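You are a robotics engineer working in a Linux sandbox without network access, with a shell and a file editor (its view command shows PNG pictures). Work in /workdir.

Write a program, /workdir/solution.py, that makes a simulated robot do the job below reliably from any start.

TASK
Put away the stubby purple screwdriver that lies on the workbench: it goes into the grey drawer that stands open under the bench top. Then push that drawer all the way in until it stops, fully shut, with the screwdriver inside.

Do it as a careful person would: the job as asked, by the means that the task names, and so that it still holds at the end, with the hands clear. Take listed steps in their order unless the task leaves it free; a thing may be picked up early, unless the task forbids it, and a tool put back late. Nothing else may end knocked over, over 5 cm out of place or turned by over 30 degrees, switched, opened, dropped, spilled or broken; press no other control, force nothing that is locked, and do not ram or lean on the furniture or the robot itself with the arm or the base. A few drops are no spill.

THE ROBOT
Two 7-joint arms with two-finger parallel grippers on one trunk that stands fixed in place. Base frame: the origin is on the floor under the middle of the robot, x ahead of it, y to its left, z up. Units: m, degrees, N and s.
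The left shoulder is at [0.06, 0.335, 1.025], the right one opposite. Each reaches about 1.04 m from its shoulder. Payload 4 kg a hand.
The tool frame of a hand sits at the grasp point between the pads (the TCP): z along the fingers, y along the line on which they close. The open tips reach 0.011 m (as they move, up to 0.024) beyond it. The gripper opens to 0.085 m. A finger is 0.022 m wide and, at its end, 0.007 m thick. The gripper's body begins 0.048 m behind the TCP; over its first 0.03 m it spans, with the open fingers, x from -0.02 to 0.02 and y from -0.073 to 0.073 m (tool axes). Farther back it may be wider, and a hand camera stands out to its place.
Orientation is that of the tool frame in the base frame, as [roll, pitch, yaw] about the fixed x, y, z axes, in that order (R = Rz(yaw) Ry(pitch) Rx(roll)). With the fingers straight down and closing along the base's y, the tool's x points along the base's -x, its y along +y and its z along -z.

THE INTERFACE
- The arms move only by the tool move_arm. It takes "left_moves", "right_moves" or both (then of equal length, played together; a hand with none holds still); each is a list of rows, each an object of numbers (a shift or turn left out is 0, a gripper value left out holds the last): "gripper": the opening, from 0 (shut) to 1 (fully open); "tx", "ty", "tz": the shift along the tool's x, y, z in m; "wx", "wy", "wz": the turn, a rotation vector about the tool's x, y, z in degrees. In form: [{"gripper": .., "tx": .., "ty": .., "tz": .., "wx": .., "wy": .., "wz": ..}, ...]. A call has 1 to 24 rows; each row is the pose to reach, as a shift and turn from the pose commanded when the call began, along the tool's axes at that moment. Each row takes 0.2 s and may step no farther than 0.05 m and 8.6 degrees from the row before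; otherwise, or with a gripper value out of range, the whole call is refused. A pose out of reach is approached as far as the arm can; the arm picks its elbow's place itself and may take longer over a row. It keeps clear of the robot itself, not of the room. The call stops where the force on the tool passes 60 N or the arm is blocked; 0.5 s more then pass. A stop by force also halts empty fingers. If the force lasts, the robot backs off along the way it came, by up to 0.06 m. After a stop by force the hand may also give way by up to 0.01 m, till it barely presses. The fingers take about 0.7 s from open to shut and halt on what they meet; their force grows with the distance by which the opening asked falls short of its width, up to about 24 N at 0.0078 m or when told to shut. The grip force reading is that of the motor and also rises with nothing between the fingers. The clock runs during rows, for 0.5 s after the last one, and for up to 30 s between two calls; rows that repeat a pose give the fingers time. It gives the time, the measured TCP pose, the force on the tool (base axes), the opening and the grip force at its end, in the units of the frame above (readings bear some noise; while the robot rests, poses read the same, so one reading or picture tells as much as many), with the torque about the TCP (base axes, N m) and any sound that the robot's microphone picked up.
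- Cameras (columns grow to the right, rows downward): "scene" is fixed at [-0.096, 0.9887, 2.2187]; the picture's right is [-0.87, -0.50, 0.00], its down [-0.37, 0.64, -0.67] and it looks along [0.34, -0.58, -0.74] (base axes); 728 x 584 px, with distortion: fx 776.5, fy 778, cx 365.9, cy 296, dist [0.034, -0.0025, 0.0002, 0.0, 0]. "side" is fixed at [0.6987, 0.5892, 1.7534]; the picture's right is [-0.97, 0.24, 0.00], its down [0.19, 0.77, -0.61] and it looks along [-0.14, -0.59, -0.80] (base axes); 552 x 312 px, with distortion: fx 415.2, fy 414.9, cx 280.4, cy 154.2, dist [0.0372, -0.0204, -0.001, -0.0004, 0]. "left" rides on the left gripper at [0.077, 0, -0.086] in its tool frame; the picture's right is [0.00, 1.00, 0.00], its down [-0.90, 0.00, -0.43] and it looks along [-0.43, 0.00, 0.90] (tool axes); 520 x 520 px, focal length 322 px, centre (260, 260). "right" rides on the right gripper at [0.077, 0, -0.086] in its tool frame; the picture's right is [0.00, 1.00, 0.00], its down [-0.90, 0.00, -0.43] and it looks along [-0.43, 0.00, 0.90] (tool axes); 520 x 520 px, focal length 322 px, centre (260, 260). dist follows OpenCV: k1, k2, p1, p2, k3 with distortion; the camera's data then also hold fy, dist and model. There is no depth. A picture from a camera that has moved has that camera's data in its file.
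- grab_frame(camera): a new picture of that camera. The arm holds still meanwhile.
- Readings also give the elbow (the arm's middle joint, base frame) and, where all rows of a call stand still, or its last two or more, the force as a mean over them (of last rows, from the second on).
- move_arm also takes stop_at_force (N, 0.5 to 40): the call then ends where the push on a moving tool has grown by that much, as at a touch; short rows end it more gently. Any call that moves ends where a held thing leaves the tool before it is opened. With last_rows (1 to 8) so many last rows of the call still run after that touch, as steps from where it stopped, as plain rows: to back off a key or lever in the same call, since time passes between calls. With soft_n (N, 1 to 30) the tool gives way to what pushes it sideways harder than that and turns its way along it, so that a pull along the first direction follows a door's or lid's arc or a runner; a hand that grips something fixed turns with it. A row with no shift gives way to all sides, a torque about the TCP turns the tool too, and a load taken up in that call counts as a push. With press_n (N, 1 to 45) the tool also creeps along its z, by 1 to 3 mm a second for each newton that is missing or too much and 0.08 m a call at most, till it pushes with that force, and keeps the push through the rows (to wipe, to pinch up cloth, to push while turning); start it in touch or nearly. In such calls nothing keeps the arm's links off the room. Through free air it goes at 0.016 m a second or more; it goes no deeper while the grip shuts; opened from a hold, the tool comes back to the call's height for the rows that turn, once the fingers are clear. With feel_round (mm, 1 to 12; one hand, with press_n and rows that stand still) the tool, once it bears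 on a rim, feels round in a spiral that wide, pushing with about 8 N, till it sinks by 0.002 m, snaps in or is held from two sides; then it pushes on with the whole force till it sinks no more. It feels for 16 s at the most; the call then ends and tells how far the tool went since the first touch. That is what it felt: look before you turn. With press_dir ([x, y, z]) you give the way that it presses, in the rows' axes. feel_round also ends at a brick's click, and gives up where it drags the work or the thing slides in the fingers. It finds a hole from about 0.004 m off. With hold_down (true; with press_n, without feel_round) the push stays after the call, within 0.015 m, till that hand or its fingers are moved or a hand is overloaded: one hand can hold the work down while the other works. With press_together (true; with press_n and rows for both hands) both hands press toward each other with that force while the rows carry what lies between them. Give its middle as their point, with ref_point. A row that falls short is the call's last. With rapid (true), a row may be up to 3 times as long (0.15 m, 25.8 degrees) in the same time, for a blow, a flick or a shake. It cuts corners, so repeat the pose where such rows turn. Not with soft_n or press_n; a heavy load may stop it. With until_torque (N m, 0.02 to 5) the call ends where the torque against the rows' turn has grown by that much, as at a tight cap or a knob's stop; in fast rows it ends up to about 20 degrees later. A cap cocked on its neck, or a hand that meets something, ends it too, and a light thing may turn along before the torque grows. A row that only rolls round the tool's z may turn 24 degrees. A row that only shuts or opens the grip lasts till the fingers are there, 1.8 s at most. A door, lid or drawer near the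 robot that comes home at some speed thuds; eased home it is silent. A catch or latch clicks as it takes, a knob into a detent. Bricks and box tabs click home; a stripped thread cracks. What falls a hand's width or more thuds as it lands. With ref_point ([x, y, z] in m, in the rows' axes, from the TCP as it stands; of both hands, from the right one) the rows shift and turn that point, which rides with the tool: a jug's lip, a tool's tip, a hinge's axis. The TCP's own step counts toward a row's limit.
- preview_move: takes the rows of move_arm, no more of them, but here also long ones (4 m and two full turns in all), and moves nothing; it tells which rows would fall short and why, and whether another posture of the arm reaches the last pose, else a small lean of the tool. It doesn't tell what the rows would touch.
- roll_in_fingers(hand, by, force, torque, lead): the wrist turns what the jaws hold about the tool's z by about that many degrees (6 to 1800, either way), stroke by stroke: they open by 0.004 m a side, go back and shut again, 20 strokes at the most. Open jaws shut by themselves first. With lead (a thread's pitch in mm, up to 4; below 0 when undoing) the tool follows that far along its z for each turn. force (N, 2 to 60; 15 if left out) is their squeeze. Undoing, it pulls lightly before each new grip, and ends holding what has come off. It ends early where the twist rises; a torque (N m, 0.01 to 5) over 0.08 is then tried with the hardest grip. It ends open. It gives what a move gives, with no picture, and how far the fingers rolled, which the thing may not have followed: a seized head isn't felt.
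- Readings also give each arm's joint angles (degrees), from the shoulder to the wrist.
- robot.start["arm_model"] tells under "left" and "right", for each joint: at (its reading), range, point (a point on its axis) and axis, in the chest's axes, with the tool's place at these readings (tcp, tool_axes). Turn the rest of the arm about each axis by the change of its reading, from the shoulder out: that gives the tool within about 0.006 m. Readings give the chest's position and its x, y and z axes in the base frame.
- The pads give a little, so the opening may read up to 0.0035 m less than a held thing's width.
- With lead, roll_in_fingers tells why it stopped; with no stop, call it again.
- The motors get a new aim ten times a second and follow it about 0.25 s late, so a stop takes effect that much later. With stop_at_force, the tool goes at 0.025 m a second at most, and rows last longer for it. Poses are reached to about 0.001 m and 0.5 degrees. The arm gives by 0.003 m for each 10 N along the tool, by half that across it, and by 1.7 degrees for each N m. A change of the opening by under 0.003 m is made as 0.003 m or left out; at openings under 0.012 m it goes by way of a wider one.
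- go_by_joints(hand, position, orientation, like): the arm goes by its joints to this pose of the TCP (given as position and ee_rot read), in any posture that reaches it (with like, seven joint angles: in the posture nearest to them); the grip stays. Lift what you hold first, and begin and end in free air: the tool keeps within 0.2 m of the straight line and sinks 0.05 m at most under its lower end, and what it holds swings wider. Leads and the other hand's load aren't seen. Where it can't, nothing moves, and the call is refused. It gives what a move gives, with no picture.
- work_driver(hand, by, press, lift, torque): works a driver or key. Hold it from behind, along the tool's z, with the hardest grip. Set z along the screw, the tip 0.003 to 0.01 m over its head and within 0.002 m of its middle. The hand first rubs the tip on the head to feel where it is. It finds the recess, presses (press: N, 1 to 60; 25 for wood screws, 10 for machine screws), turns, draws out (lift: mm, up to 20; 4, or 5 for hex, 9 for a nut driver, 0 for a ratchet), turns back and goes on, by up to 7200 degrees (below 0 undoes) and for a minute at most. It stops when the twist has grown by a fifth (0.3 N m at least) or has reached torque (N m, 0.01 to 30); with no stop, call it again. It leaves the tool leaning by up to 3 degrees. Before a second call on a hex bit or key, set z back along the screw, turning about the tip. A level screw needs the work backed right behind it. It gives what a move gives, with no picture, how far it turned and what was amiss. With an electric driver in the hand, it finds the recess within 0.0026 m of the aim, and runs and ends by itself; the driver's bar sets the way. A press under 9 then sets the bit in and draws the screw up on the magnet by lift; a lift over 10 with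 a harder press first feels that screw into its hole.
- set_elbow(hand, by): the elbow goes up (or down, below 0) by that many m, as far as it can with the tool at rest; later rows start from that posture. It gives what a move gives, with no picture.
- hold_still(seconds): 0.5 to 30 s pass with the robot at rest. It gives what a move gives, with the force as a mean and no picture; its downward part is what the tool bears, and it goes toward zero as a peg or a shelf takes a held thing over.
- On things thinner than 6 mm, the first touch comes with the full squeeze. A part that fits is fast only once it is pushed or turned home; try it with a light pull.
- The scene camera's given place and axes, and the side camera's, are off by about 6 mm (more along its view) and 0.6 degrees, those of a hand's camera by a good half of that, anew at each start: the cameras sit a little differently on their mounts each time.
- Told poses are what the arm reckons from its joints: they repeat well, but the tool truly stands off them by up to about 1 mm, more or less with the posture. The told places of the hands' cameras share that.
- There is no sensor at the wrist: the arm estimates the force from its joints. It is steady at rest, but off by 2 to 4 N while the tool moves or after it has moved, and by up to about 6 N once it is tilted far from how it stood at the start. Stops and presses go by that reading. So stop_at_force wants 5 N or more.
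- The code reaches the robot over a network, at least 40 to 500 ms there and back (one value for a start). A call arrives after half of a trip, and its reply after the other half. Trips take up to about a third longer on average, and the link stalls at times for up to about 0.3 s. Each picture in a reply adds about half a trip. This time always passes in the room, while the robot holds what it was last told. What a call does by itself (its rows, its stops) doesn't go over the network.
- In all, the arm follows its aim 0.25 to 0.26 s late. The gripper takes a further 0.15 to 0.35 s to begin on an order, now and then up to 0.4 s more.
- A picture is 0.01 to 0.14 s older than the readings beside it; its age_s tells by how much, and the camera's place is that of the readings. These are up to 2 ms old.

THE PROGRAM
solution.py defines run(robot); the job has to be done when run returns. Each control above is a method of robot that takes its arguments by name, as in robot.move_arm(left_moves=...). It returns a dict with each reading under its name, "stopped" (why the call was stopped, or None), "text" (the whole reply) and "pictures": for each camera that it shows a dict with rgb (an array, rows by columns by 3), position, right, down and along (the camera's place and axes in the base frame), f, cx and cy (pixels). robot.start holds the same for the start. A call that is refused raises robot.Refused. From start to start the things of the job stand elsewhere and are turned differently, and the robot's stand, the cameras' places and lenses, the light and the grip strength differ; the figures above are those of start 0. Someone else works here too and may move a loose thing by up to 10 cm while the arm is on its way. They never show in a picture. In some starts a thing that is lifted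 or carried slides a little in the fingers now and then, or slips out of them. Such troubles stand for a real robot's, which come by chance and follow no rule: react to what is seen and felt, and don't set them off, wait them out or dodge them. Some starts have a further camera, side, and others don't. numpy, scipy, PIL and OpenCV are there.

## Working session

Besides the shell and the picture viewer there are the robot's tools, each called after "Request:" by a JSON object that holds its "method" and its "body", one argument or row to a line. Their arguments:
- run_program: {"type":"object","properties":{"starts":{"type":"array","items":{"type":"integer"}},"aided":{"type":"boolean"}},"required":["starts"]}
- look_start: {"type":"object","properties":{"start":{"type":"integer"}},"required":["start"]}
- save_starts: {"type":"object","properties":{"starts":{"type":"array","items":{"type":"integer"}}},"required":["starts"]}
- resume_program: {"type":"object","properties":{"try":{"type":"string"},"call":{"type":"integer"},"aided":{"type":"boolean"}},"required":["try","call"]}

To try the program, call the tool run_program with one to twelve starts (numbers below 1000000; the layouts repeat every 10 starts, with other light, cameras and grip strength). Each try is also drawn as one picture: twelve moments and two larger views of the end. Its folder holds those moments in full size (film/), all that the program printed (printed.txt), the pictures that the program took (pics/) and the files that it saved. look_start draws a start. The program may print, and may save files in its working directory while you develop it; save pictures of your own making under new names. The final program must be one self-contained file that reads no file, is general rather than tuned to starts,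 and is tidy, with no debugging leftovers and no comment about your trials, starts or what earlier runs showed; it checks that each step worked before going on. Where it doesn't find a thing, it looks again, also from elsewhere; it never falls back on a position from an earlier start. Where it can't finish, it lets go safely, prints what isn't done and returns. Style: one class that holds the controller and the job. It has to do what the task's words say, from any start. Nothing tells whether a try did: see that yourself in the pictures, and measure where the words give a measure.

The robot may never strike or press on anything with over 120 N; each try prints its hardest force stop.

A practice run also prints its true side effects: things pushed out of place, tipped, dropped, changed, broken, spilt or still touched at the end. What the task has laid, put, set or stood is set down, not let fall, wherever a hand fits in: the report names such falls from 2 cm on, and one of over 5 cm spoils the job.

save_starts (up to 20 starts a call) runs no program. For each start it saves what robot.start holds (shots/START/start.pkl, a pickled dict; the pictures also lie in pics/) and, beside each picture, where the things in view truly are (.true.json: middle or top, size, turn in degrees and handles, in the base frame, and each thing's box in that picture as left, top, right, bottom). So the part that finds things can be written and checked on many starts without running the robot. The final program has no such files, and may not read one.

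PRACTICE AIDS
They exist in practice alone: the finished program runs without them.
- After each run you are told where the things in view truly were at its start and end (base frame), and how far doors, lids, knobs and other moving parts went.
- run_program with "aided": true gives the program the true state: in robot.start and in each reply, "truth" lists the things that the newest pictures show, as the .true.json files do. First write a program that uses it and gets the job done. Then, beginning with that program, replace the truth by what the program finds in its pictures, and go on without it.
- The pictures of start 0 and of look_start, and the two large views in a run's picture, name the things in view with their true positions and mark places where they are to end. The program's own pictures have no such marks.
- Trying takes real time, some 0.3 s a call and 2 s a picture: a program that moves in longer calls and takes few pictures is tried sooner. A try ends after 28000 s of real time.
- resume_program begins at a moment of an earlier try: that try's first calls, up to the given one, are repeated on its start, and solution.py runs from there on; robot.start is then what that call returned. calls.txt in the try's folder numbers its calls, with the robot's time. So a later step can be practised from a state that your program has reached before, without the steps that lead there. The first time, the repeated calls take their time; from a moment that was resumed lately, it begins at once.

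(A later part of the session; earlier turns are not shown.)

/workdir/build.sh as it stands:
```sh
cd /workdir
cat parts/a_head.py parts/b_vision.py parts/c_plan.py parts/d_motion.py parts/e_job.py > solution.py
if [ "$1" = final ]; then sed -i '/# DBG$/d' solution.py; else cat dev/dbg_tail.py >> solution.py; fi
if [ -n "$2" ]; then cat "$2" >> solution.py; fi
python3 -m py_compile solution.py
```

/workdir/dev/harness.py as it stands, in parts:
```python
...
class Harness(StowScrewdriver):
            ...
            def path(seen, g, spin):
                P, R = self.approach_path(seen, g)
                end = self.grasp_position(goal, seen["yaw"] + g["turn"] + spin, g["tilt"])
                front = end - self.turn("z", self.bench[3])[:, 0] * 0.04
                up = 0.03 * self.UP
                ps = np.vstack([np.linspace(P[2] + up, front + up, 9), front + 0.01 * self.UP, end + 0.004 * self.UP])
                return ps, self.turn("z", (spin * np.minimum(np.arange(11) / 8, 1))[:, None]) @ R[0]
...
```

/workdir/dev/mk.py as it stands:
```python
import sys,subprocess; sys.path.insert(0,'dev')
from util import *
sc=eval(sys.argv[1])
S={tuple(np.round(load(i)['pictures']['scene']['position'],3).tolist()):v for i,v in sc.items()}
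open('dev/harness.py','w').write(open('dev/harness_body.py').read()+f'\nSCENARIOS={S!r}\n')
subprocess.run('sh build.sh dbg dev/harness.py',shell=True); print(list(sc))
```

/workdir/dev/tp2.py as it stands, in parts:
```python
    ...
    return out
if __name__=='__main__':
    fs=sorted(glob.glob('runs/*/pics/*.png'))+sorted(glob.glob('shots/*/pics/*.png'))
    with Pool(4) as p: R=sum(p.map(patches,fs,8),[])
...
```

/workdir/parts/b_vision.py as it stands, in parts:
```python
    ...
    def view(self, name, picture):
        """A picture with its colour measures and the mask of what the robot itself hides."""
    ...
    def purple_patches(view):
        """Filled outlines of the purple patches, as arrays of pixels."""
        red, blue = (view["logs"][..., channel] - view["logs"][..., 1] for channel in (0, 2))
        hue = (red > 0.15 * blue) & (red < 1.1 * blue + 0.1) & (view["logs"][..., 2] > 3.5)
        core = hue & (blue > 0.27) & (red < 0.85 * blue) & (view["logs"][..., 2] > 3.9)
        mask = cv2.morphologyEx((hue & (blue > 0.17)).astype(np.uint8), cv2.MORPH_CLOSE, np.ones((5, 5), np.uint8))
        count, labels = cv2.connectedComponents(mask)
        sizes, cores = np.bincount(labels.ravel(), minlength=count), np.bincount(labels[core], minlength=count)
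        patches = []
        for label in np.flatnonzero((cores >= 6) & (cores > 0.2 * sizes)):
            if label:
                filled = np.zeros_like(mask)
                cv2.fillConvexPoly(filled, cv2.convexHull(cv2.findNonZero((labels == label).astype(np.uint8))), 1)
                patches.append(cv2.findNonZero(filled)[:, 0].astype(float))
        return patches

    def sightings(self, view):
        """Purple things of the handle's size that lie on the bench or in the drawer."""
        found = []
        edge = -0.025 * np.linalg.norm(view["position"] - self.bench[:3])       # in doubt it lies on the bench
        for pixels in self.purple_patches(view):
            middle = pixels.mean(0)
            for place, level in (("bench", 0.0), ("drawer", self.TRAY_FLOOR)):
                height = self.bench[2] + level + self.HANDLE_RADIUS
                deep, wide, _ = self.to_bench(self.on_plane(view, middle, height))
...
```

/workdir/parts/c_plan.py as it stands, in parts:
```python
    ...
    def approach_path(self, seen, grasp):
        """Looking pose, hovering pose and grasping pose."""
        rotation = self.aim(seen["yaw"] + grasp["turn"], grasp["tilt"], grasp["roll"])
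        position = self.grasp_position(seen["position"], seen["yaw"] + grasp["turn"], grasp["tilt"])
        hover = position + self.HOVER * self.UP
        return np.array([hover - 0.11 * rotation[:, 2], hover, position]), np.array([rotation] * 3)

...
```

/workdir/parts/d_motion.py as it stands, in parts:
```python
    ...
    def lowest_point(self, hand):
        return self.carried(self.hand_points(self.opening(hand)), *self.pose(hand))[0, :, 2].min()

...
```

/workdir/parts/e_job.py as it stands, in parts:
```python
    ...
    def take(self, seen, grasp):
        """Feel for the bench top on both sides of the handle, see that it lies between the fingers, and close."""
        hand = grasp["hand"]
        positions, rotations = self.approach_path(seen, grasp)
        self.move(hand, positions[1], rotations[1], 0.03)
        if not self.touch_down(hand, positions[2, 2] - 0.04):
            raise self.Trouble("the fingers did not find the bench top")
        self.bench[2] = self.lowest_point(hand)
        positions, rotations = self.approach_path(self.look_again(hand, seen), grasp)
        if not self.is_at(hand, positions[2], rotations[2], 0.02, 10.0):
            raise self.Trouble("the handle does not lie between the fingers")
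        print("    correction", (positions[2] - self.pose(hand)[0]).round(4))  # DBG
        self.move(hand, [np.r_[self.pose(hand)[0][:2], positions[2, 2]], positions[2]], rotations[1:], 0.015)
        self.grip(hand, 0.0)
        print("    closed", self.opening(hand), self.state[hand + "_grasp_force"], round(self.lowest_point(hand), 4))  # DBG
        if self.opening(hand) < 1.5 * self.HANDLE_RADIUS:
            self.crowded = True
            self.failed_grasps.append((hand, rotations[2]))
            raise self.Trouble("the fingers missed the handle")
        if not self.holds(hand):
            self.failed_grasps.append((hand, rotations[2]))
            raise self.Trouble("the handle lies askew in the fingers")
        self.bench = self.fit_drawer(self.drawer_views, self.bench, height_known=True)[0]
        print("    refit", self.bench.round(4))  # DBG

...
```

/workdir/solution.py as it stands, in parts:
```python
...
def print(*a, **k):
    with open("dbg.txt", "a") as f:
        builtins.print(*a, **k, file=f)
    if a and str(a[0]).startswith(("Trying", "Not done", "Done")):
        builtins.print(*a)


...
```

View /tmp/a.png

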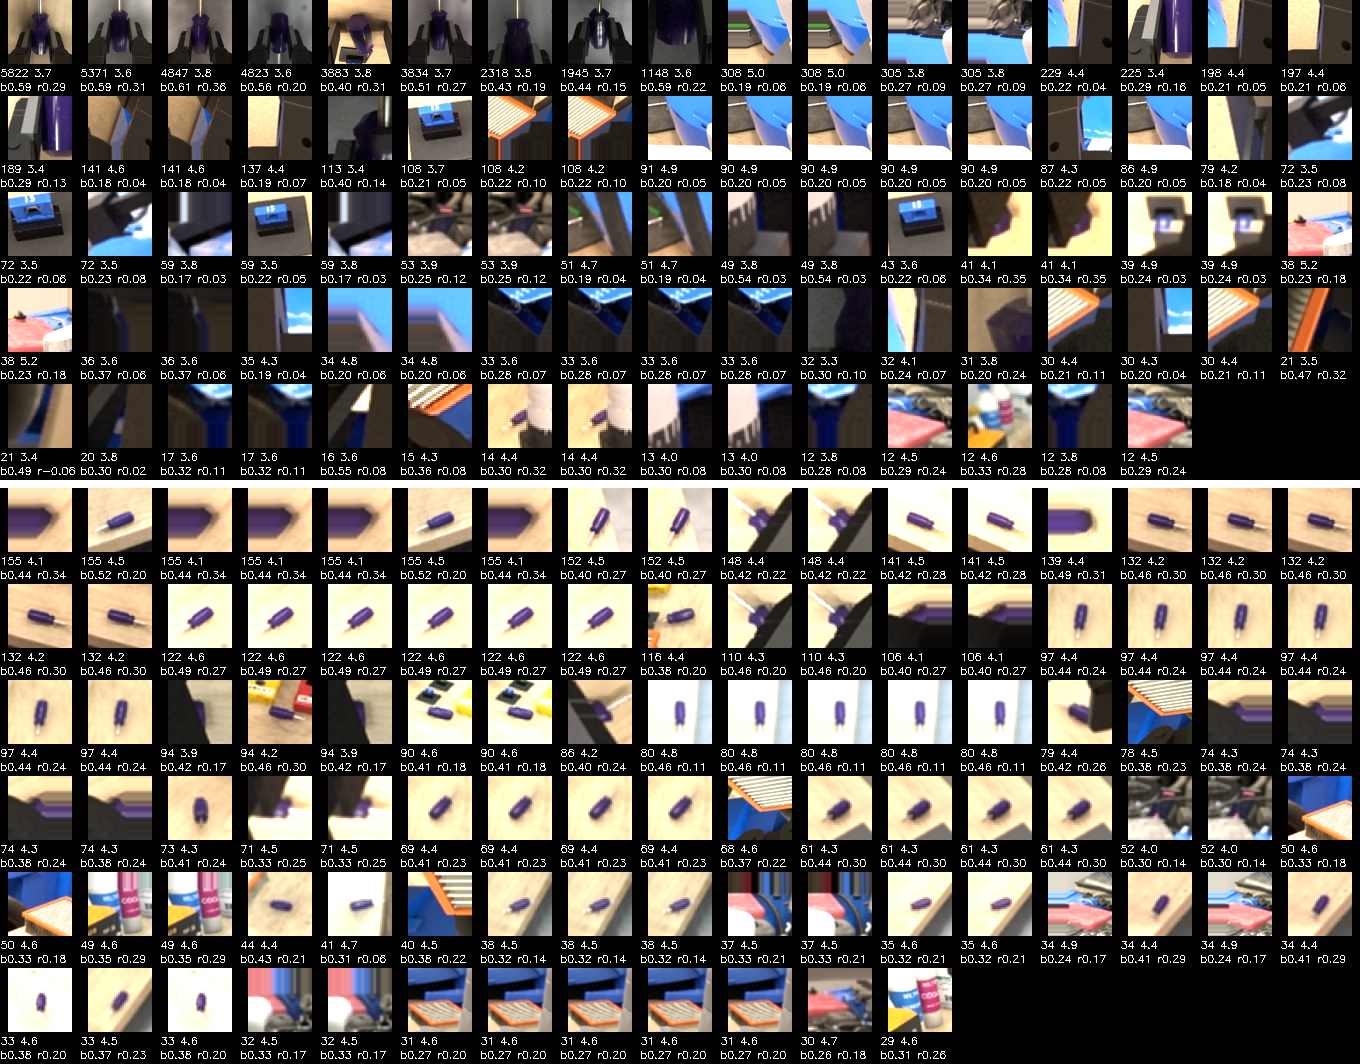

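```bash
cd /workdir && python3 - <<'E'
p='parts/b_vision.py'; s=open(p).read()
a=s.index('        """Filled outlines of the purple patches'); b=s.index('    def sightings')
s=s[:a]+'''        """Filled outlines of the purple patches, as arrays of pixels; thin colour fringes are left out."""
        red, blue = (view["logs"][..., channel] - view["logs"][..., 1] for channel in (0, 2))
        purple = (blue > 0.17) & (red > 0.15 * blue) & (red < 1.1 * blue + 0.15) & (view["logs"][..., 2] > 3.3)
        solid = cv2.erode(purple.astype(np.uint8), np.ones((3, 3), np.uint8)) > 0
        mask = cv2.morphologyEx(purple.astype(np.uint8), cv2.MORPH_CLOSE, np.ones((5, 5), np.uint8))
        labels = cv2.connectedComponents(mask)[1]
        patches = []
        for label in np.unique(labels[solid]):
            patch = labels == label
            if np.sum(patch & solid) > 0.1 * np.sum(patch) and np.mean(blue[patch & solid]) > 0.28:
                filled = np.zeros_like(mask)
                cv2.fillConvexPoly(filled, cv2.convexHull(cv2.findNonZero(patch.astype(np.uint8))), 1)
                patches.append(cv2.findNonZero(filled)[:, 0].astype(float))
        return patches

'''+s[b:]
open(p,'w').write(s)
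E
cp solution.py /tmp/old_solution.py; sh build.sh final; cat > dev/tp3.py <<'E'
import cv2,glob,numpy as np,sys,pickle,importlib.util
from multiprocessing import Pool
def imp(p,n):
    sp=importlib.util.spec_from_file_location(n,p); m=importlib.util.module_from_spec(sp); sp.loader.exec_module(m); return m.StowScrewdriver
New=imp('/workdir/solution.py','new'); Old=imp('/tmp/old_solution.py','old')
def v(rgb): return {'logs':np.log(cv2.GaussianBlur(rgb.astype(np.float32),(0,0),0.8)+8)}
CASTS={'warm':(1.06,1,0.92),'cool':(0.94,1,1.07),'green':(0.95,1.0,0.95),'mag':(1.05,1,1.05),'dark':(0.6,0.6,0.6)}
def go(f):
    rgb=cv2.imread(f)[...,::-1]
    o=[(len(p),p.mean(0)) for p in Old.purple_patches(v(rgb))]; n=[(len(p),p.mean(0)) for p in New.purple_patches(v(rgb))]
    def crop(q):
        h=int(np.sqrt(q[0])*1.2)+12
        return cv2.resize(cv2.getRectSubPix(np.ascontiguousarray(rgb[...,::-1]),(2*h,2*h),tuple(map(float,q[1]))),(64,64),interpolation=cv2.INTER_AREA)
    near=lambda q,L:[p for p in L if np.linalg.norm(p[1]-q[1])<3+0.25*np.sqrt(q[0])]
    lost=[(f,q[0],crop(q)) for q in o if not near(q,n)]; won=[(f,q[0],crop(q)) for q in n if not near(q,o)]
    res={}
    for k,c in CASTS.items():
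        r=np.clip(rgb*np.array(c),0,255)
        for nm,C in (('o',Old),('n',New)):
            L=[(len(p),p.mean(0)) for p in C.purple_patches(v(r))]
            big=[q for q in n if q[0]>60]
            res[k+nm]=(len(big),sum(not near(q,L) for q in big),sum(1 for q in L if q[0]>60 and not near(q,n)))
    return lost,won,res
if __name__=='__main__':
    fs=sorted(glob.glob('runs/*/pics/*.png'))
    with Pool(4) as p: R=p.map(go,fs,8)
    for k in R[0][2]: print(k,np.sum([r[2][k] for r in R],0))
    def sheet(L):
        ims=[]
        for f,n,c in sorted(L,key=lambda r:-r[1])[:68]:
            im=np.zeros((84,80,3),np.uint8); im[:64,8:72]=np.clip(c*1.5,0,255); cv2.putText(im,f"{n} {f.split('_')[-1][:2]}",(0,76),0,0.4,(255,255,255)); ims.append(im)
        while len(ims)%17: ims.append(ims[0]*0)
        return np.vstack([np.hstack(ims[i:i+17]) for i in range(0,len(ims),17)])
    cv2.imwrite('/tmp/a.png',np.vstack([sheet(sum((r[0] for r in R),[])),np.full((8,17*80,3),255,np.uint8),sheet(sum((r[1] for r in R),[]))]))
E
python3 dev/tp3.py
```

```text
warmo [920  28  15]
warmn [920   5  10]
coolo [920  12  26]
cooln [920   6   4]
greeno [920  14  11]
greenn [920   9   7]
mago [920   9  58]
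magn [920   0   2]
darko [920 157  19]
darkn [920  13  25]
```

View /tmp/a.png

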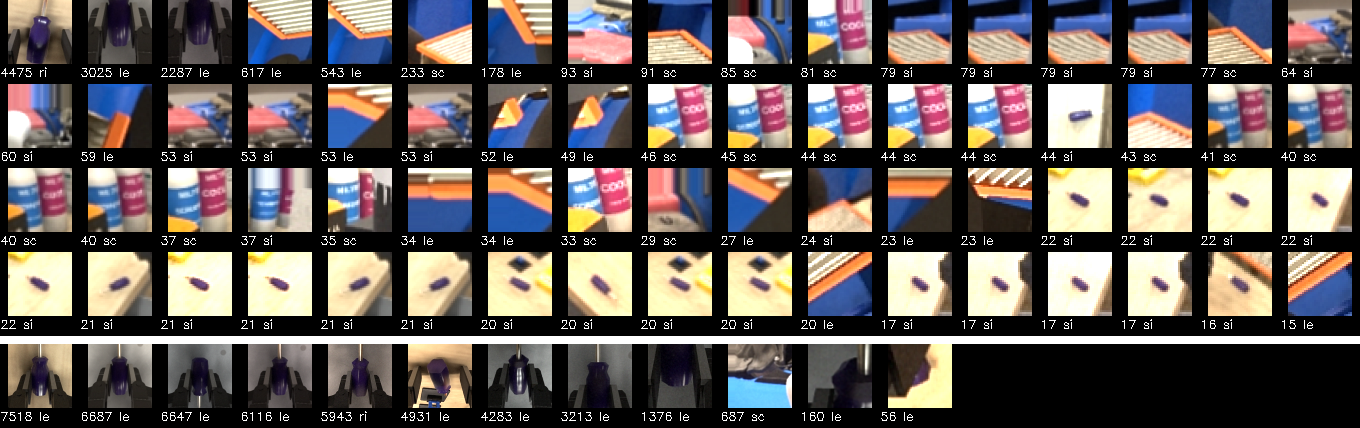

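```bash
cd /workdir && sed -i 's/solid = cv2.erode(purple.astype(np.uint8), np.ones((3, 3), np.uint8)) > 0/solid = cv2.erode(purple.astype(np.uint8), cv2.getStructuringElement(cv2.MORPH_CROSS, (3, 3))) > 0/' parts/b_vision.py && sh build.sh final && python3 dev/tp3.py; cat dev/tv.py; ls runs/007_start453
```

```text
warmo [921  28  15]
warmn [921   6  10]
coolo [921  13  26]
cooln [921   5  10]
greeno [921  14  11]
greenn [921   8   7]
mago [921   9  57]
magn [921   0   4]
darko [921 157  18]
darkn [921  13  23]
import sys,time; sys.path.insert(0,'dev')
from util import *
import types,glob,os
src=open('parts/a_head.py').read()+open('parts/b_vision.py').read()
ns={}; exec(src,ns); C=ns['StowScrewdriver']
def true_bench(i):
    o,R=drawer_frame(truth(i)); e=o+R[:,0]*0.254
    return np.array([e[0],e[1],.86,np.degrees(np.arctan2(R[1,0],R[0,0])),.212])
if __name__=='__main__':
  ids=[int(a) for a in sys.argv[1:]] or sorted(int(os.path.basename(d)) for d in glob.glob('shots/*'))
  for i in ids:
    s=load(i); j=C(types.SimpleNamespace(start=s)); t0=time.time()
    views=[j.view(n,p) for n,p in s['pictures'].items()]
    sc,b=j.search_drawer(views); t1=time.time(); tb=true_bench(i)
    f,share,L=j.fit_drawer(views,b); t2=time.time()
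    def err(b): return np.r_[j.to_bench(b[:3],tb)*1000,b[3]-tb[3],(b[4]-tb[4])*1000].round(0).astype(int)
    j.bench=f; sd=truth(i)['purple stubby screwdriver']; ax=np.array([np.cos(np.radians(sd['yaw'])),np.sin(np.radians(sd['yaw'])),0]); c=np.array(sd['centre'])-.015*ax
    ss=' '.join(f"{v['name'][:2]}:{x['place'][0]}{np.linalg.norm(x['position'][:2]-c[:2])*1000:.0f}/{j.wrap(x['yaw']-sd['yaw'],180):.0f}/{x['size']:.1f}{'c' if x['cut'] else ''}" for v in views for x in j.sightings(v))
    print(i,f'{sc:.1f}',err(b),err(f),f'{share:.2f} {L:.1f} t {t1-t0:.1f} {t2-t1:.1f}',ss)
    if i==ids[0]:
        for h in j.HANDS:
            e,w,p,R=j.forward(h,j.joints(h)); print('fk',(p[0]-j.pose(h)[0]).round(4),np.degrees(Rot.from_matrix(R[0].T@j.pose(h)[1]).magnitude()).round(2), j.inverse(h,*j.pose(h))[0].round(0), j.joints(h))
calls.txt
dbg.txt
film
film.png
pics
printed.txt
solution.py
```

View /tmp/a.png

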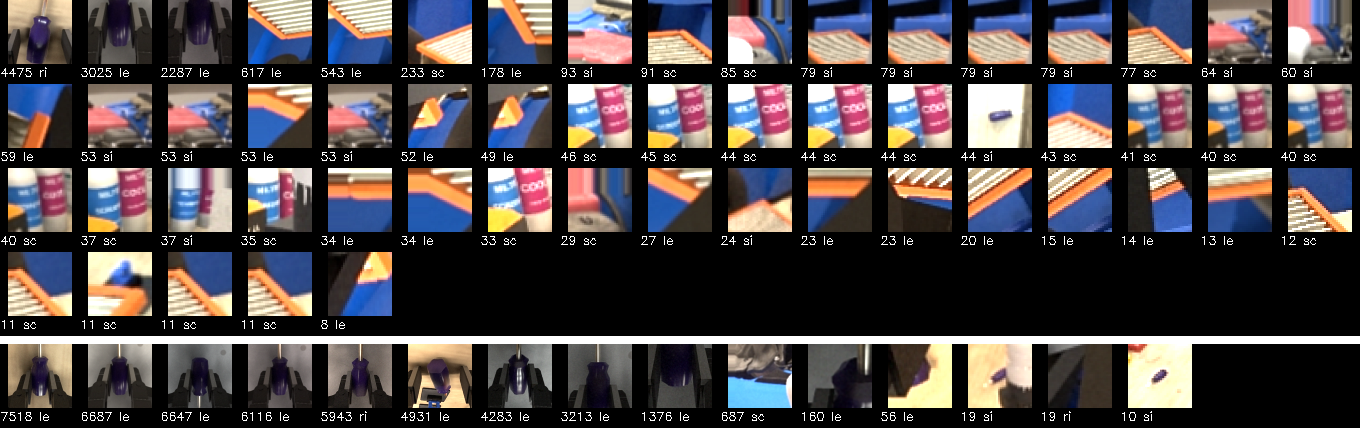

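```bash
cd /workdir && cat > dev/tp4.py <<'E'
import sys; sys.path.insert(0,'dev')
from tp3 import *
def go(f):
    rgb=cv2.imread(f)[...,::-1]
    o=Old.purple_patches(v(rgb)); n=New.purple_patches(v(rgb))
    if not n or max(map(len,n))<1500: return None
    n=max(n,key=len); o=max(o,key=len) if o else n[:3]
    im=np.clip(rgb[...,::-1]*1.6,0,255).astype(np.uint8).copy()
    for p,c in ((o,(0,0,255)),(n,(0,255,0))): cv2.polylines(im,[cv2.convexHull(p.astype(np.int32))],True,c,1)
    x,y=n.mean(0); im=cv2.getRectSubPix(im,(190,190),(float(x),float(y)))
    cv2.putText(im,f[5:].replace('/pics/',' ')[:-4],(0,12),0,0.4,(0,255,255))
    return len(n)/len(o),im
if __name__=='__main__':
    fs=sorted(glob.glob('runs/*/pics/*left.png')+glob.glob('runs/*/pics/*right.png'))
    with Pool(4) as p: R=[r for r in p.map(go,fs,8) if r]
    R.sort(key=lambda r:-r[0]); print(np.percentile([r[0] for r in R],[0,10,50,90,97]))
    ims=[r[1] for r in R[:28]]
    cv2.imwrite('/tmp/a.png',np.vstack([np.hstack(ims[i:i+7]) for i in range(0,28,7)]))
E
python3 dev/tp4.py; sed -i "s/{'c' if x\['cut'\] else ''}//" dev/tv.py; python3 dev/tv.py | cut -c1-200
```

```text
[1.         1.         1.         1.0263171  1.09265643]
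0 4.9 [-10  25   0   0  -2] [1 1 0 0 1] 0.86 3.8 t 2.0 0.2 sc:b24/0/0.7 ri:b11/1/0.8 le:b7/7/0.5 si:b12/1/0.6
fk [ 0.0044  0.0004 -0.0007] 0.05 [ 21.   9.   0.  75.   0.  96. 159.] [  4.5  10.5 -20.7  74.1   3.7  96.  155.6]
fk [ 0.01    0.0009 -0.0025] 0.04 [ 22.  10.  -0.  75.   0.  95. 158.] [-12.9  15.4 -48.5  73.8  11.7  95.6 147. ]
1 4.5 [ -1 -17   0  -2  -2] [5 5 0 0 4] 0.73 3.1 t 2.0 0.2 sc:b20/-0/0.8 le:b6/-1/0.7 si:b10/9/0.4
2 4.7 [-10  25   0   0  -2] [-4 -2  9 -1 -7] 0.64 2.9 t 2.0 0.2 sc:b8/1/0.7 le:b5/2/0.4 si:b18/3/0.4
3 4.1 [-11 -17   0  -2  -2] [  1  -7 -10   0   2] 0.77 2.7 t 2.1 0.2 sc:b2/1/0.8 ri:b6/12/0.6 le:b15/55/0.2 si:b10/0/0.8
4 4.5 [ 1 35  0  0 -2] [-6  0  5  0 -4] 0.56 2.5 t 2.0 0.2 sc:b18/-0/0.9 ri:b6/-0/0.7 le:b20/-14/0.4 si:b13/-4/0.6
5 4.3 [-10  38   0   2  -2] [ 2  3 -4  0  3] 0.83 3.6 t 2.0 0.2 sc:b22/-1/0.8 ri:b3/-2/0.8 si:b10/-13/0.4
6 4.5 [-12  28   0   5  -2] [ 1 10 -3  0 -3] 0.79 3.7 t 2.0 0.2 sc:b16/0/0.8 ri:b10/-2/0.7 le:b17/0/0.5 si:b6/0/0.7
7 4.1 [-12  46   0   2 -32] [ 3  2 -7  0  6] 0.49 1.7 t 1.9 0.2 sc:b41/0/0.7 ri:b5/-0/0.9 si:b10/23/0.3
8 4.3 [-10   5   0   0  -2] [ 0 -1 10  1 -4] 0.74 3.1 t 2.0 0.2 sc:b16/-0/0.8 le:b5/-12/0.7 si:b14/-3/0.5
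9 4.7 [-1 -2  0 -2 -2] [-1 -1  3  0  0] 0.89 3.9 t 2.0 0.2 sc:b5/1/0.7 le:b1/-0/0.8 si:b3/-4/0.6
10 4.5 [-10  25   0   0  -2] [ 17   0 -10   0  11] 0.69 3.1 t 2.0 0.2 sc:b25/2/0.7 ri:b31/-0/0.9 si:b6/-4/0.3
11 4.5 [-20  -5   0   0 -32] [ 5 -4 -3  0 -1] 0.85 3.8 t 2.0 0.2 sc:b13/1/0.7 ri:b12/-12/0.2 le:b9/1/0.7 si:b14/-1/0.7
12 4.5 [-30  25   0   0 -32] [-21   2  19   0 -17] 0.77 3.6 t 2.0 0.2 sc:b42/3/0.6 ri:b28/-6/0.5 si:b33/14/0.4
13 4.1 [-30  -5   0   0 -32] [-10   4  10   0  -8] 0.63 2.9 t 2.0 0.2 sc:b36/-1/0.6 ri:b15/-5/0.7 le:b19/-1/0.5 si:b12/1/0.7
14 4.4 [-1 27  0  2 -2] [ 6  6 -7  0  2] 0.93 3.3 t 2.0 0.2 sc:b9/0/0.9 ri:b13/-0/0.8 le:b6/-2/0.8 si:b7/-1/0.8
15 4.2 [-30  27   0   2 -32] [-4  1  3  0 -4] 0.80 3.9 t 2.0 0.2 sc:b4/-2/0.7 ri:b4/-1/0.7 le:b13/-19/0.4
16 4.4 [-21  26   0   2  -2] [-3  2  7  0 -5] 0.92 4.1 t 2.0 0.2 sc:b13/1/0.8 le:b2/0/0.9 si:b5/0/0.8
17 4.4 [ 1 35  0  0 -2] [ 0  4  2  0 -1] 0.86 4.0 t 2.0 0.2 sc:b29/3/0.6 ri:b1/0/0.8 si:b23/11/0.3
18 4.5 [-10   5   0   0  -2] [ 7 -1 -6  0  5] 0.71 3.6 t 2.0 0.2 sc:b9/-2/0.9 ri:b12/0/0.7 le:b21/-1/0.2 si:b7/-6/0.3
19 4.4 [-30 -15   0   0  -2] [-1  1 -1  0  2] 0.76 3.0 t 2.0 0.2 sc:b18/1/0.7 ri:b9/19/0.4 si:b4/-0/0.3
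120 4.2 [-30  25   0   0 -32] [-29   6  32   0 -21] 0.69 3.3 t 2.0 0.2 sc:b56/-3/0.6 ri:b52/5/0.6
231 3.9 [-11 -19   0  -5  -2] [ 2 -6 -2  0  0] 0.81 2.7 t 1.9 0.2 sc:b8/3/0.7 le:b2/-1/0.7 si:b8/1/0.4
342 4.3 [-20  25   0   0 -32] [-1  2  6  1 -4] 0.72 3.4 t 1.9 0.2 sc:b11/-1/0.8 ri:b3/-0/0.6 si:b22/9/0.4
453 4.2 [ -1 -17   0  -2  -2] [0 0 7 0 2] 0.77 2.7 t 1.9 0.2 sc:b3/-1/0.7 ri:b4/1/0.6 si:b5/7/0.3
564 4.3 [-9 25  0  0 -2] [-7 -1 17 -1 -6] 0.72 2.6 t 1.9 0.2 sc:b21/-1/0.8 ri:b15/-1/0.6 le:b9/-0/0.8 si:b26/-3/0.5
675 4.3 [ 0 28  0  2 -2] [ 3 -3  3  0  2] 0.86 2.9 t 1.9 0.2 sc:b28/8/0.5 ri:b5/-1/0.8 si:b13/-4/0.3
786 4.4 [-12  36   0   2  -2] [-2  3  6  1 -3] 0.89 3.6 t 1.9 0.2 sc:b22/1/0.7 le:b9/1/0.9 si:b9/-4/0.5
897 3.6 [-11  26   0   2  28] [ 2 -5  3  0 40] 0.69 2.7 t 1.9 0.2 sc:b14/2/0.6 ri:b2/0/0.8 si:b8/3/0.3
908 4.6 [-10  25   0   0 -32] [-5  0 11  0 -5] 0.68 3.5 t 1.9 0.2 sc:b24/-1/0.7 ri:b14/1/0.6 le:b20/0/0.2
1019 4.6 [-1 -2  0 -2 -2] [-1  1  9  0 -1] 0.64 3.2 t 2.0 0.2 sc:b16/1/0.7 ri:b8/1/0.8 le:b3/-1/0.8 si:b7/-0/0.5
2022 4.7 [-20  25   0   0 -32] [-1 -2  0  0 -2] 0.84 4.2 t 2.0 0.2 sc:b4/1/0.7 ri:b14/8/0.4 le:b13/-1/0.6 si:b9/2/0.5
3032 4.7 [-20  25   0   0  -2] [ 6  4 -6  0  2] 0.60 3.2 t 1.9 0.2 sc:b12/2/0.8 ri:b18/-2/0.6 le:b12/0/0.5 si:b34/0/0.4
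```

View /tmp/a.png

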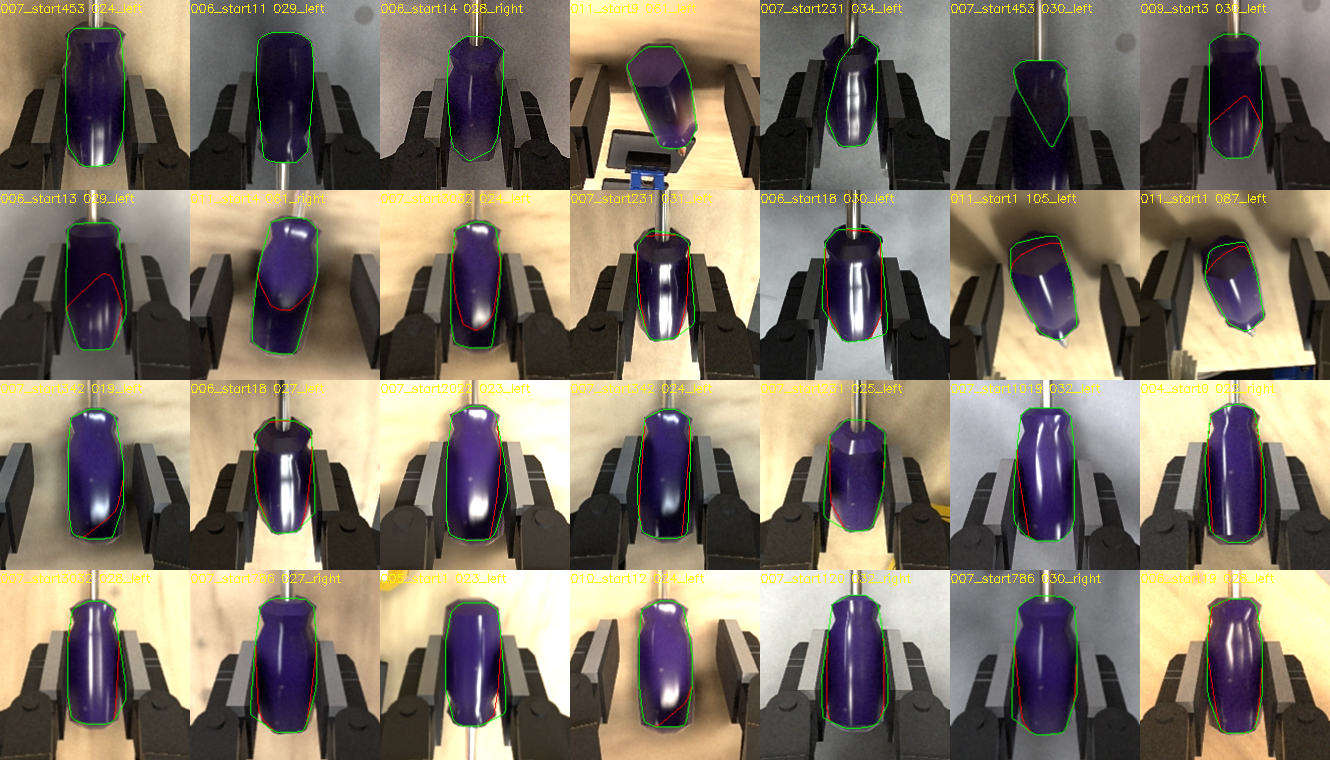

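```bash
cd /workdir && cp solution.py /tmp/old_solution.py && sed -i 's/ & (red < 1.1 \* blue + 0.15) & (view\["logs"\]\[..., 2\] > 3.3)/ \& (red < 1.1 * blue + 0.15)/' parts/b_vision.py && grep -n "purple = " parts/b_vision.py && sh build.sh final && python3 dev/tp3.py && cp /tmp/a.png /tmp/b.png && python3 dev/tp4.py && python3 -c "
import cv2,numpy as np
a=cv2.imread('/tmp/a.png')[:380]; b=cv2.imread('/tmp/b.png')[:,:1330]
cv2.imwrite('/tmp/a.png',np.vstack([a,b]))"
```

```text
196:        purple = (blue > 0.17) & (red > 0.15 * blue) & (red < 1.1 * blue + 0.15)
warmo [936  23  12]
warmn [936   6   8]
coolo [936  23  13]
cooln [936   7  14]
greeno [936  25   9]
greenn [936   6   2]
mago [936  18   7]
magn [936   0   5]
darko [936  28  23]
darkn [936   8   2]
[1.         1.         1.         1.00093303 1.04354415]
```

View /tmp/a.png

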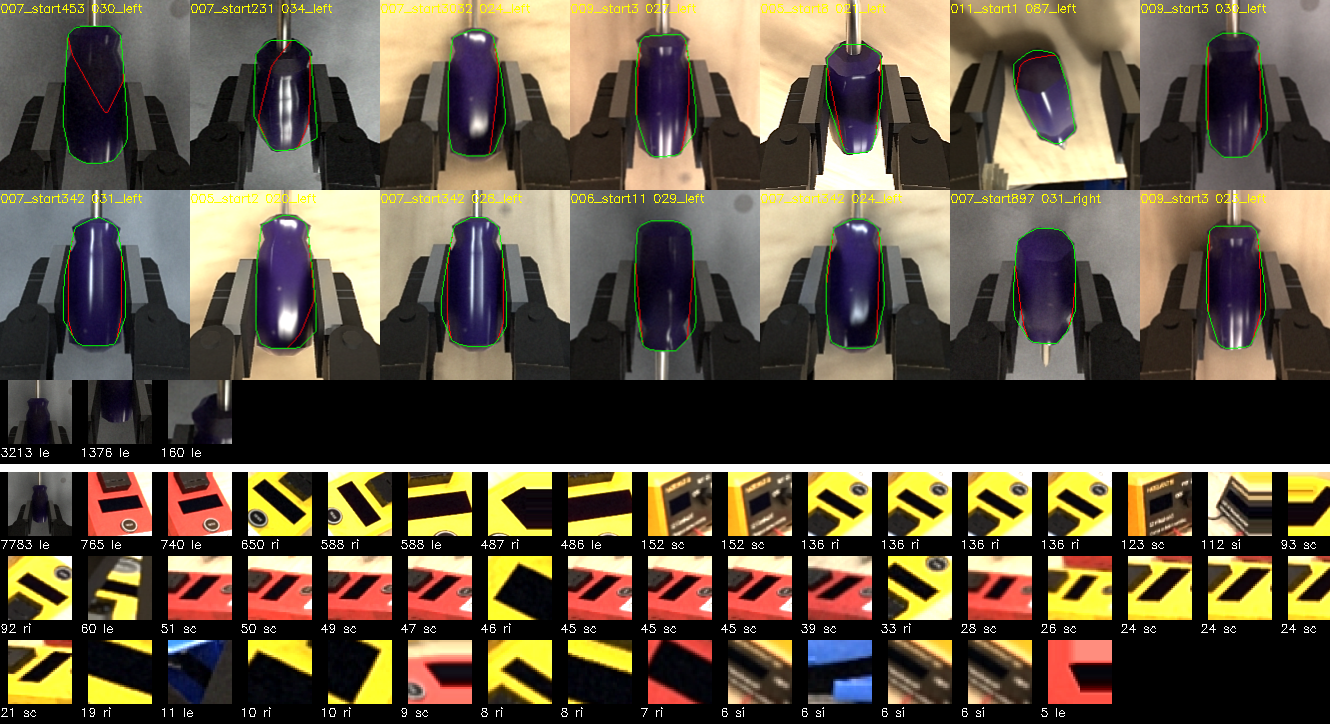

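```bash
cd /workdir && python3 - <<'E'
p='parts/b_vision.py'; s=open(p).read()
a=s.index('        """Filled outlines of the purple patches'); b=s.index('    def sightings')
s=s[:a]+'''        """Filled outlines of the purple patches, as arrays of pixels; colour fringes and blacks are left out."""
        brightness = view["logs"][..., 2]
        red, blue = (view["logs"][..., channel] - view["logs"][..., 1] for channel in (0, 2))
        purple = ((blue > 0.17) & (red > 0.15 * blue) & (red < 1.1 * blue + 0.15)).astype(np.uint8)
        solid = cv2.erode(purple, cv2.getStructuringElement(cv2.MORPH_CROSS, (3, 3))) > 0
        labels = cv2.connectedComponents(cv2.morphologyEx(purple, cv2.MORPH_CLOSE, np.ones((5, 5), np.uint8)))[1]
        patches = []
        for label in np.unique(labels[solid & (brightness > 3.3)]):
            patch = labels == label
            core = patch & solid
            if core.sum() > 0.1 * patch.sum() and blue[core].mean() > 0.28 and np.mean(brightness[core] > 3.3) > 0.3:
                filled = np.zeros_like(purple)
                cv2.fillConvexPoly(filled, cv2.convexHull(cv2.findNonZero(patch.astype(np.uint8))), 1)
                patches.append(cv2.findNonZero(filled)[:, 0].astype(float))
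        return patches

'''+s[b:]
open(p,'w').write(s)
E
sh build.sh final && sed -i "s/'dark':(0.6,0.6,0.6)/'dark':(0.6,0.6,0.6),'bright':(1.4,1.4,1.4)/" dev/tp3.py && python3 dev/tp3.py
```

```text
warmo [919   6  12]
warmn [919   3   7]
coolo [919   6  13]
cooln [919   5  10]
greeno [919   8   9]
greenn [919   6   2]
mago [919   1   7]
magn [919   0   4]
darko [919  11  23]
darkn [919   6   0]
brighto [919   1   1]
brightn [919   1   2]
```

View /tmp/a.png

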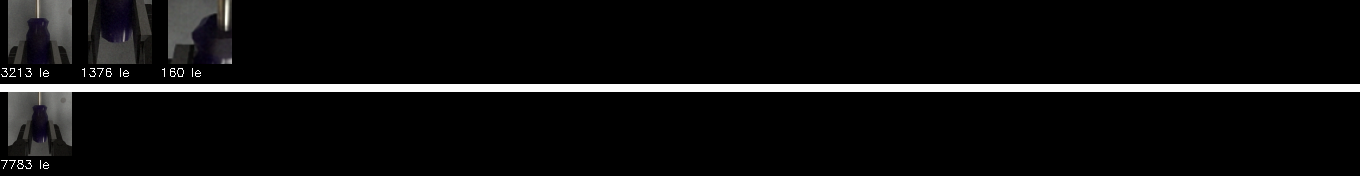

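```bash
cd /workdir && python3 - <<'E'
p='parts/e_job.py'; s=open(p).read()
s=s.replace('''        self.bench[2] = self.lowest_point(hand)
        positions, rotations = self.approach_path(self.look_again''','''        expected_height, self.bench[2] = self.bench[2], self.lowest_point(hand)
        positions, rotations = self.approach_path(self.look_again''')
s=s.replace('''            self.crowded = True
''','''            self.bench[2] = min(self.bench[2], expected_height)     # they may have come down on something else
            self.crowded = True
''')
open(p,'w').write(s)
E
ls runs | tr '\n' ' '; for d in runs/008* runs/009*; do echo; echo $d; cat $d/printed.txt | head -5; grep -E "carried|seen|set down" $d/dbg.txt | cut -c1-160; done
```

```text
002_start0 003_start0 004_start0 005_start1 005_start2 005_start3 005_start4 005_start5 005_start6 005_start7 005_start8 005_start9 006_start10 006_start11 006_start12 006_start13 006_start14 006_start15 006_start16 006_start17 006_start18 006_start19 007_start1019 007_start120 007_start2022 007_start231 007_start3032 007_start342 007_start453 007_start564 007_start675 007_start786 007_start897 007_start908 009_start3 009_start6 010_start0 010_start1 010_start12 010_start2 010_start3 010_start5 010_start6 010_start7 010_start8 010_start9 011_start0 011_start1 011_start2 011_start3 011_start4 011_start5 011_start6 011_start7 011_start8 011_start9 
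runs/008*

runs/009_start3
dropped, then taken again
0.022
Done: the screwdriver is in the drawer and the drawer is shut.
seen bench [ 0.052 -0.208  0.011] 134 0.8 0.44
    carried None 0.022 [ 0.048 -0.206  0.063]
    carried None 0.022 [ 0.06  -0.116  0.063]
    carried None 0.022 [-0.099 -0.117 -0.089]
    set down -0.148 0.022
seen drawer [-0.102 -0.105 -0.142] 136 0.94 0.35

runs/009_start6
dropped only
Done: the screwdriver is in the drawer and the drawer is shut.
seen bench [0.034 0.16  0.011] 50 0.66 0.55
    carried None 0.0221 [0.032 0.153 0.064]
    carried None 0.0221 [0.06  0.117 0.063]
    carried None 0.0221 [-0.096  0.115 -0.089]
    set down -0.1446 0.0221
seen drawer [-0.089  0.097 -0.142] 52 1.01 0.35cat: 'runs/008*/printed.txt': No such file or directory
grep: runs/008*/dbg.txt: No such file or directory
```

```bash
cd /workdir && sed -n '/^def run/,$p' runs/009_start6/solution.py | tail -50; cat runs/009_start6/calls.txt | tail -32 | tr '\n' ';'
```

```text
def run(robot):
    StowScrewdriver(robot).run()


import builtins
np.set_printoptions(suppress=True)
def print(*a, **k):
    with open("dbg.txt", "a") as f:
        builtins.print(*a, **k, file=f)
    if a and str(a[0]).startswith(("Trying", "Not done", "Done")):
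        builtins.print(*a)


class Harness(StowScrewdriver):
    def put_in_drawer(self, grasp):
        super().put_in_drawer(grasp)
        hand = grasp["hand"]
        self.shift(hand, 0.075 * self.UP, 0.05)
        self.grip(hand, 0.05)
        if self.bench[3] > 0:       # take it again and set it down
            builtins.print("dropped, then taken again")
            self.touch_down(hand, self.bench[2] - 0.17)
            self.shift(hand, 0.004 * self.UP, 0.02)
            self.grip(hand, 0.0)
            builtins.print(self.opening(hand))
            self.shift(hand, 0.06 * self.UP, 0.05)
            self.touch_down(hand, self.bench[2] - 0.17)
        else:
            builtins.print("dropped only")


def run(robot):
    Harness(robot).run()
22 39.9 s grab_frame;23 45.0 s move_arm;24 45.1 s grab_frame;25 48.5 s move_arm;26 50.4 s move_arm;27 52.7 s move_arm;28 54.1 s move_arm;29 56.0 s move_arm;30 56.3 s grab_frame;31 58.2 s move_arm;32 64.6 s go_by_joints;33 64.7 s preview_move;34 68.8 s move_arm;35 73.4 s move_arm;36 78.0 s move_arm;37 82.7 s move_arm;38 87.3 s move_arm;39 88.4 s move_arm;40 89.4 s move_arm;41 90.4 s move_arm;42 91.5 s move_arm;43 92.5 s move_arm;44 93.6 s move_arm;45 94.6 s move_arm;46 95.8 s move_arm;47 96.8 s move_arm;48 97.8 s move_arm;49 98.9 s move_arm;50 99.9 s move_arm;51 101.8 s move_arm;52 105.0 s move_arm;53 108.3 s move_arm;
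```

```bash
cd /workdir && head -qn1 runs/010*/printed.txt; python3 dev/mk.py '{4:dict(slip=[10]),6:dict(slip=[12]),9:dict(slip=[13])}'
```

```text
scenario {'skew': (50, 40)}
scenario {'slip': [0, 4]}
scenario {'nocarry': 1, 'stale': (-0.1, 0, 0)}
scenario {'skew': (60, 40)}
scenario {'slip': [8]}
scenario {'slip': [9], 'stale': (0, 0.1, 60)}
scenario {'late': -0.05}
scenario {'blind': 2, 'hide': 1}
scenario {'stale': (0.07, -0.07, -40), 'late': 0.022}
scenario {'skew': (40, 30)}
[4, 6, 9]
```

Request:
{"method": "run_program", "body": {
  "starts": [4,6,9]
}}

```text
start 4: the program ran to its end; ended at 97 s after 48 calls; force stops 0; side effects: none; picture: runs/012_start4/film.png
truly, at the start (base frame, m): purple stubby screwdriver middle [0.642, -0.107, 0.871], turned 5.0 degrees; left workbench drawer middle [0.528, -0.167, 0.735], slid to 0.27 (shut 0.0, open 0.565)
truly, at the end (base frame, m): purple stubby screwdriver middle [0.726, -0.26, 0.718], turned 45.0 degrees; left workbench drawer middle [0.719, -0.358, 0.735], slid to -0.0 (shut 0.0, open 0.565)
truly, parts that move: left workbench drawer slides from 0 (shut) to 565 (open) mm: 270 at the start, -0 to 270 on the way, -0 at the end; fuse tester key slides from 0 (shut) to 2 (open) mm: -0 at the start, -0 to -0 on the way, -0 at the end
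scenario {'slip': [10]}
Trying again: the screwdriver slipped out of the fingers.
Done: the screwdriver is in the drawer and the drawer is shut.

start 6: the program ran to its end; ended at 111 s after 51 calls; force stops 0; side effects: none; picture: runs/012_start6/film.png
truly, at the start (base frame, m): purple stubby screwdriver middle [0.675, -0.069, 0.871], turned 52.0 degrees; left workbench drawer middle [0.528, -0.167, 0.735], slid to 0.27 (shut 0.0, open 0.565); test pen key middle [0.552, -0.629, 0.88], slid to -0.0 (shut 0.0, open 0.002); relay tester key middle [0.649, -0.564, 0.89], slid to -0.0 (shut 0.0, open 0.002); brake fluid test pen middle [0.508, -0.672, 0.87], turned -135.0 degrees; fuse tester key middle [0.734, -0.479, 0.89], slid to -0.0 (shut 0.0, open 0.002); relay tester middle [0.672, -0.587, 0.879], turned -135.0 degrees
truly, at the end (base frame, m): purple stubby screwdriver middle [0.652, -0.293, 0.718], turned -143.0 degrees; left workbench drawer middle [0.719, -0.358, 0.735], slid to -0.0 (shut 0.0, open 0.565)
truly, parts that move: left workbench drawer slides from 0 (shut) to 565 (open) mm: 270 at the start, -0 to 270 on the way, -0 at the end; test pen key slides from 0 (shut) to 2 (open) mm: -0 at the start, -0 to -0 on the way, -0 at the end; relay tester key slides from 0 (shut) to 2 (open) mm: -0 at the start, -0 to -0 on the way, -0 at the end; fuse tester key slides from 0 (shut) to 2 (open) mm: -0 at the start, -0 to -0 on the way, -0 at the end
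scenario {'slip': [12]}
Trying again: the screwdriver slipped out of the fingers.
Done: the screwdriver is in the drawer and the drawer is shut.

start 9: the program ran to its end; ended at 94 s after 49 calls; force stops 0; side effects: none; picture: runs/012_start9/film.png
truly, at the start (base frame, m): purple stubby screwdriver middle [0.792, 0.2, 0.871], turned -72.0 degrees; left workbench drawer inside top [0.671, 0.325, 0.707], turned -45.0 degrees; left workbench drawer middle [0.591, 0.245, 0.735], slid to 0.27 (shut 0.0, open 0.565)
truly, at the end (base frame, m): purple stubby screwdriver middle [0.753, 0.346, 0.718], turned -113.0 degrees; left workbench drawer middle [0.782, 0.436, 0.735], slid to -0.0 (shut 0.0, open 0.565)
truly, parts that move: left workbench drawer slides from 0 (shut) to 565 (open) mm: 270 at the start, -0 to 270 on the way, -0 at the end; fuse tester key slides from 0 (shut) to 2 (open) mm: -0 at the start, -0 to -0 on the way, -0 at the end; relay tester key slides from 0 (shut) to 2 (open) mm: -0 at the start, -0 to -0 on the way, -0 at the end; test pen key slides from 0 (shut) to 2 (open) mm: -0 at the start, -0 to -0 on the way, -0 at the end; middle workbench drawer slides from 0 (shut) to 565 (open) mm: 0 at the start, 0 to 0 on the way, 0 at the end
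scenario {'slip': [13]}
Trying again: the screwdriver slipped out of the fingers.
Done: the screwdriver is in the drawer and the drawer is shut.
```

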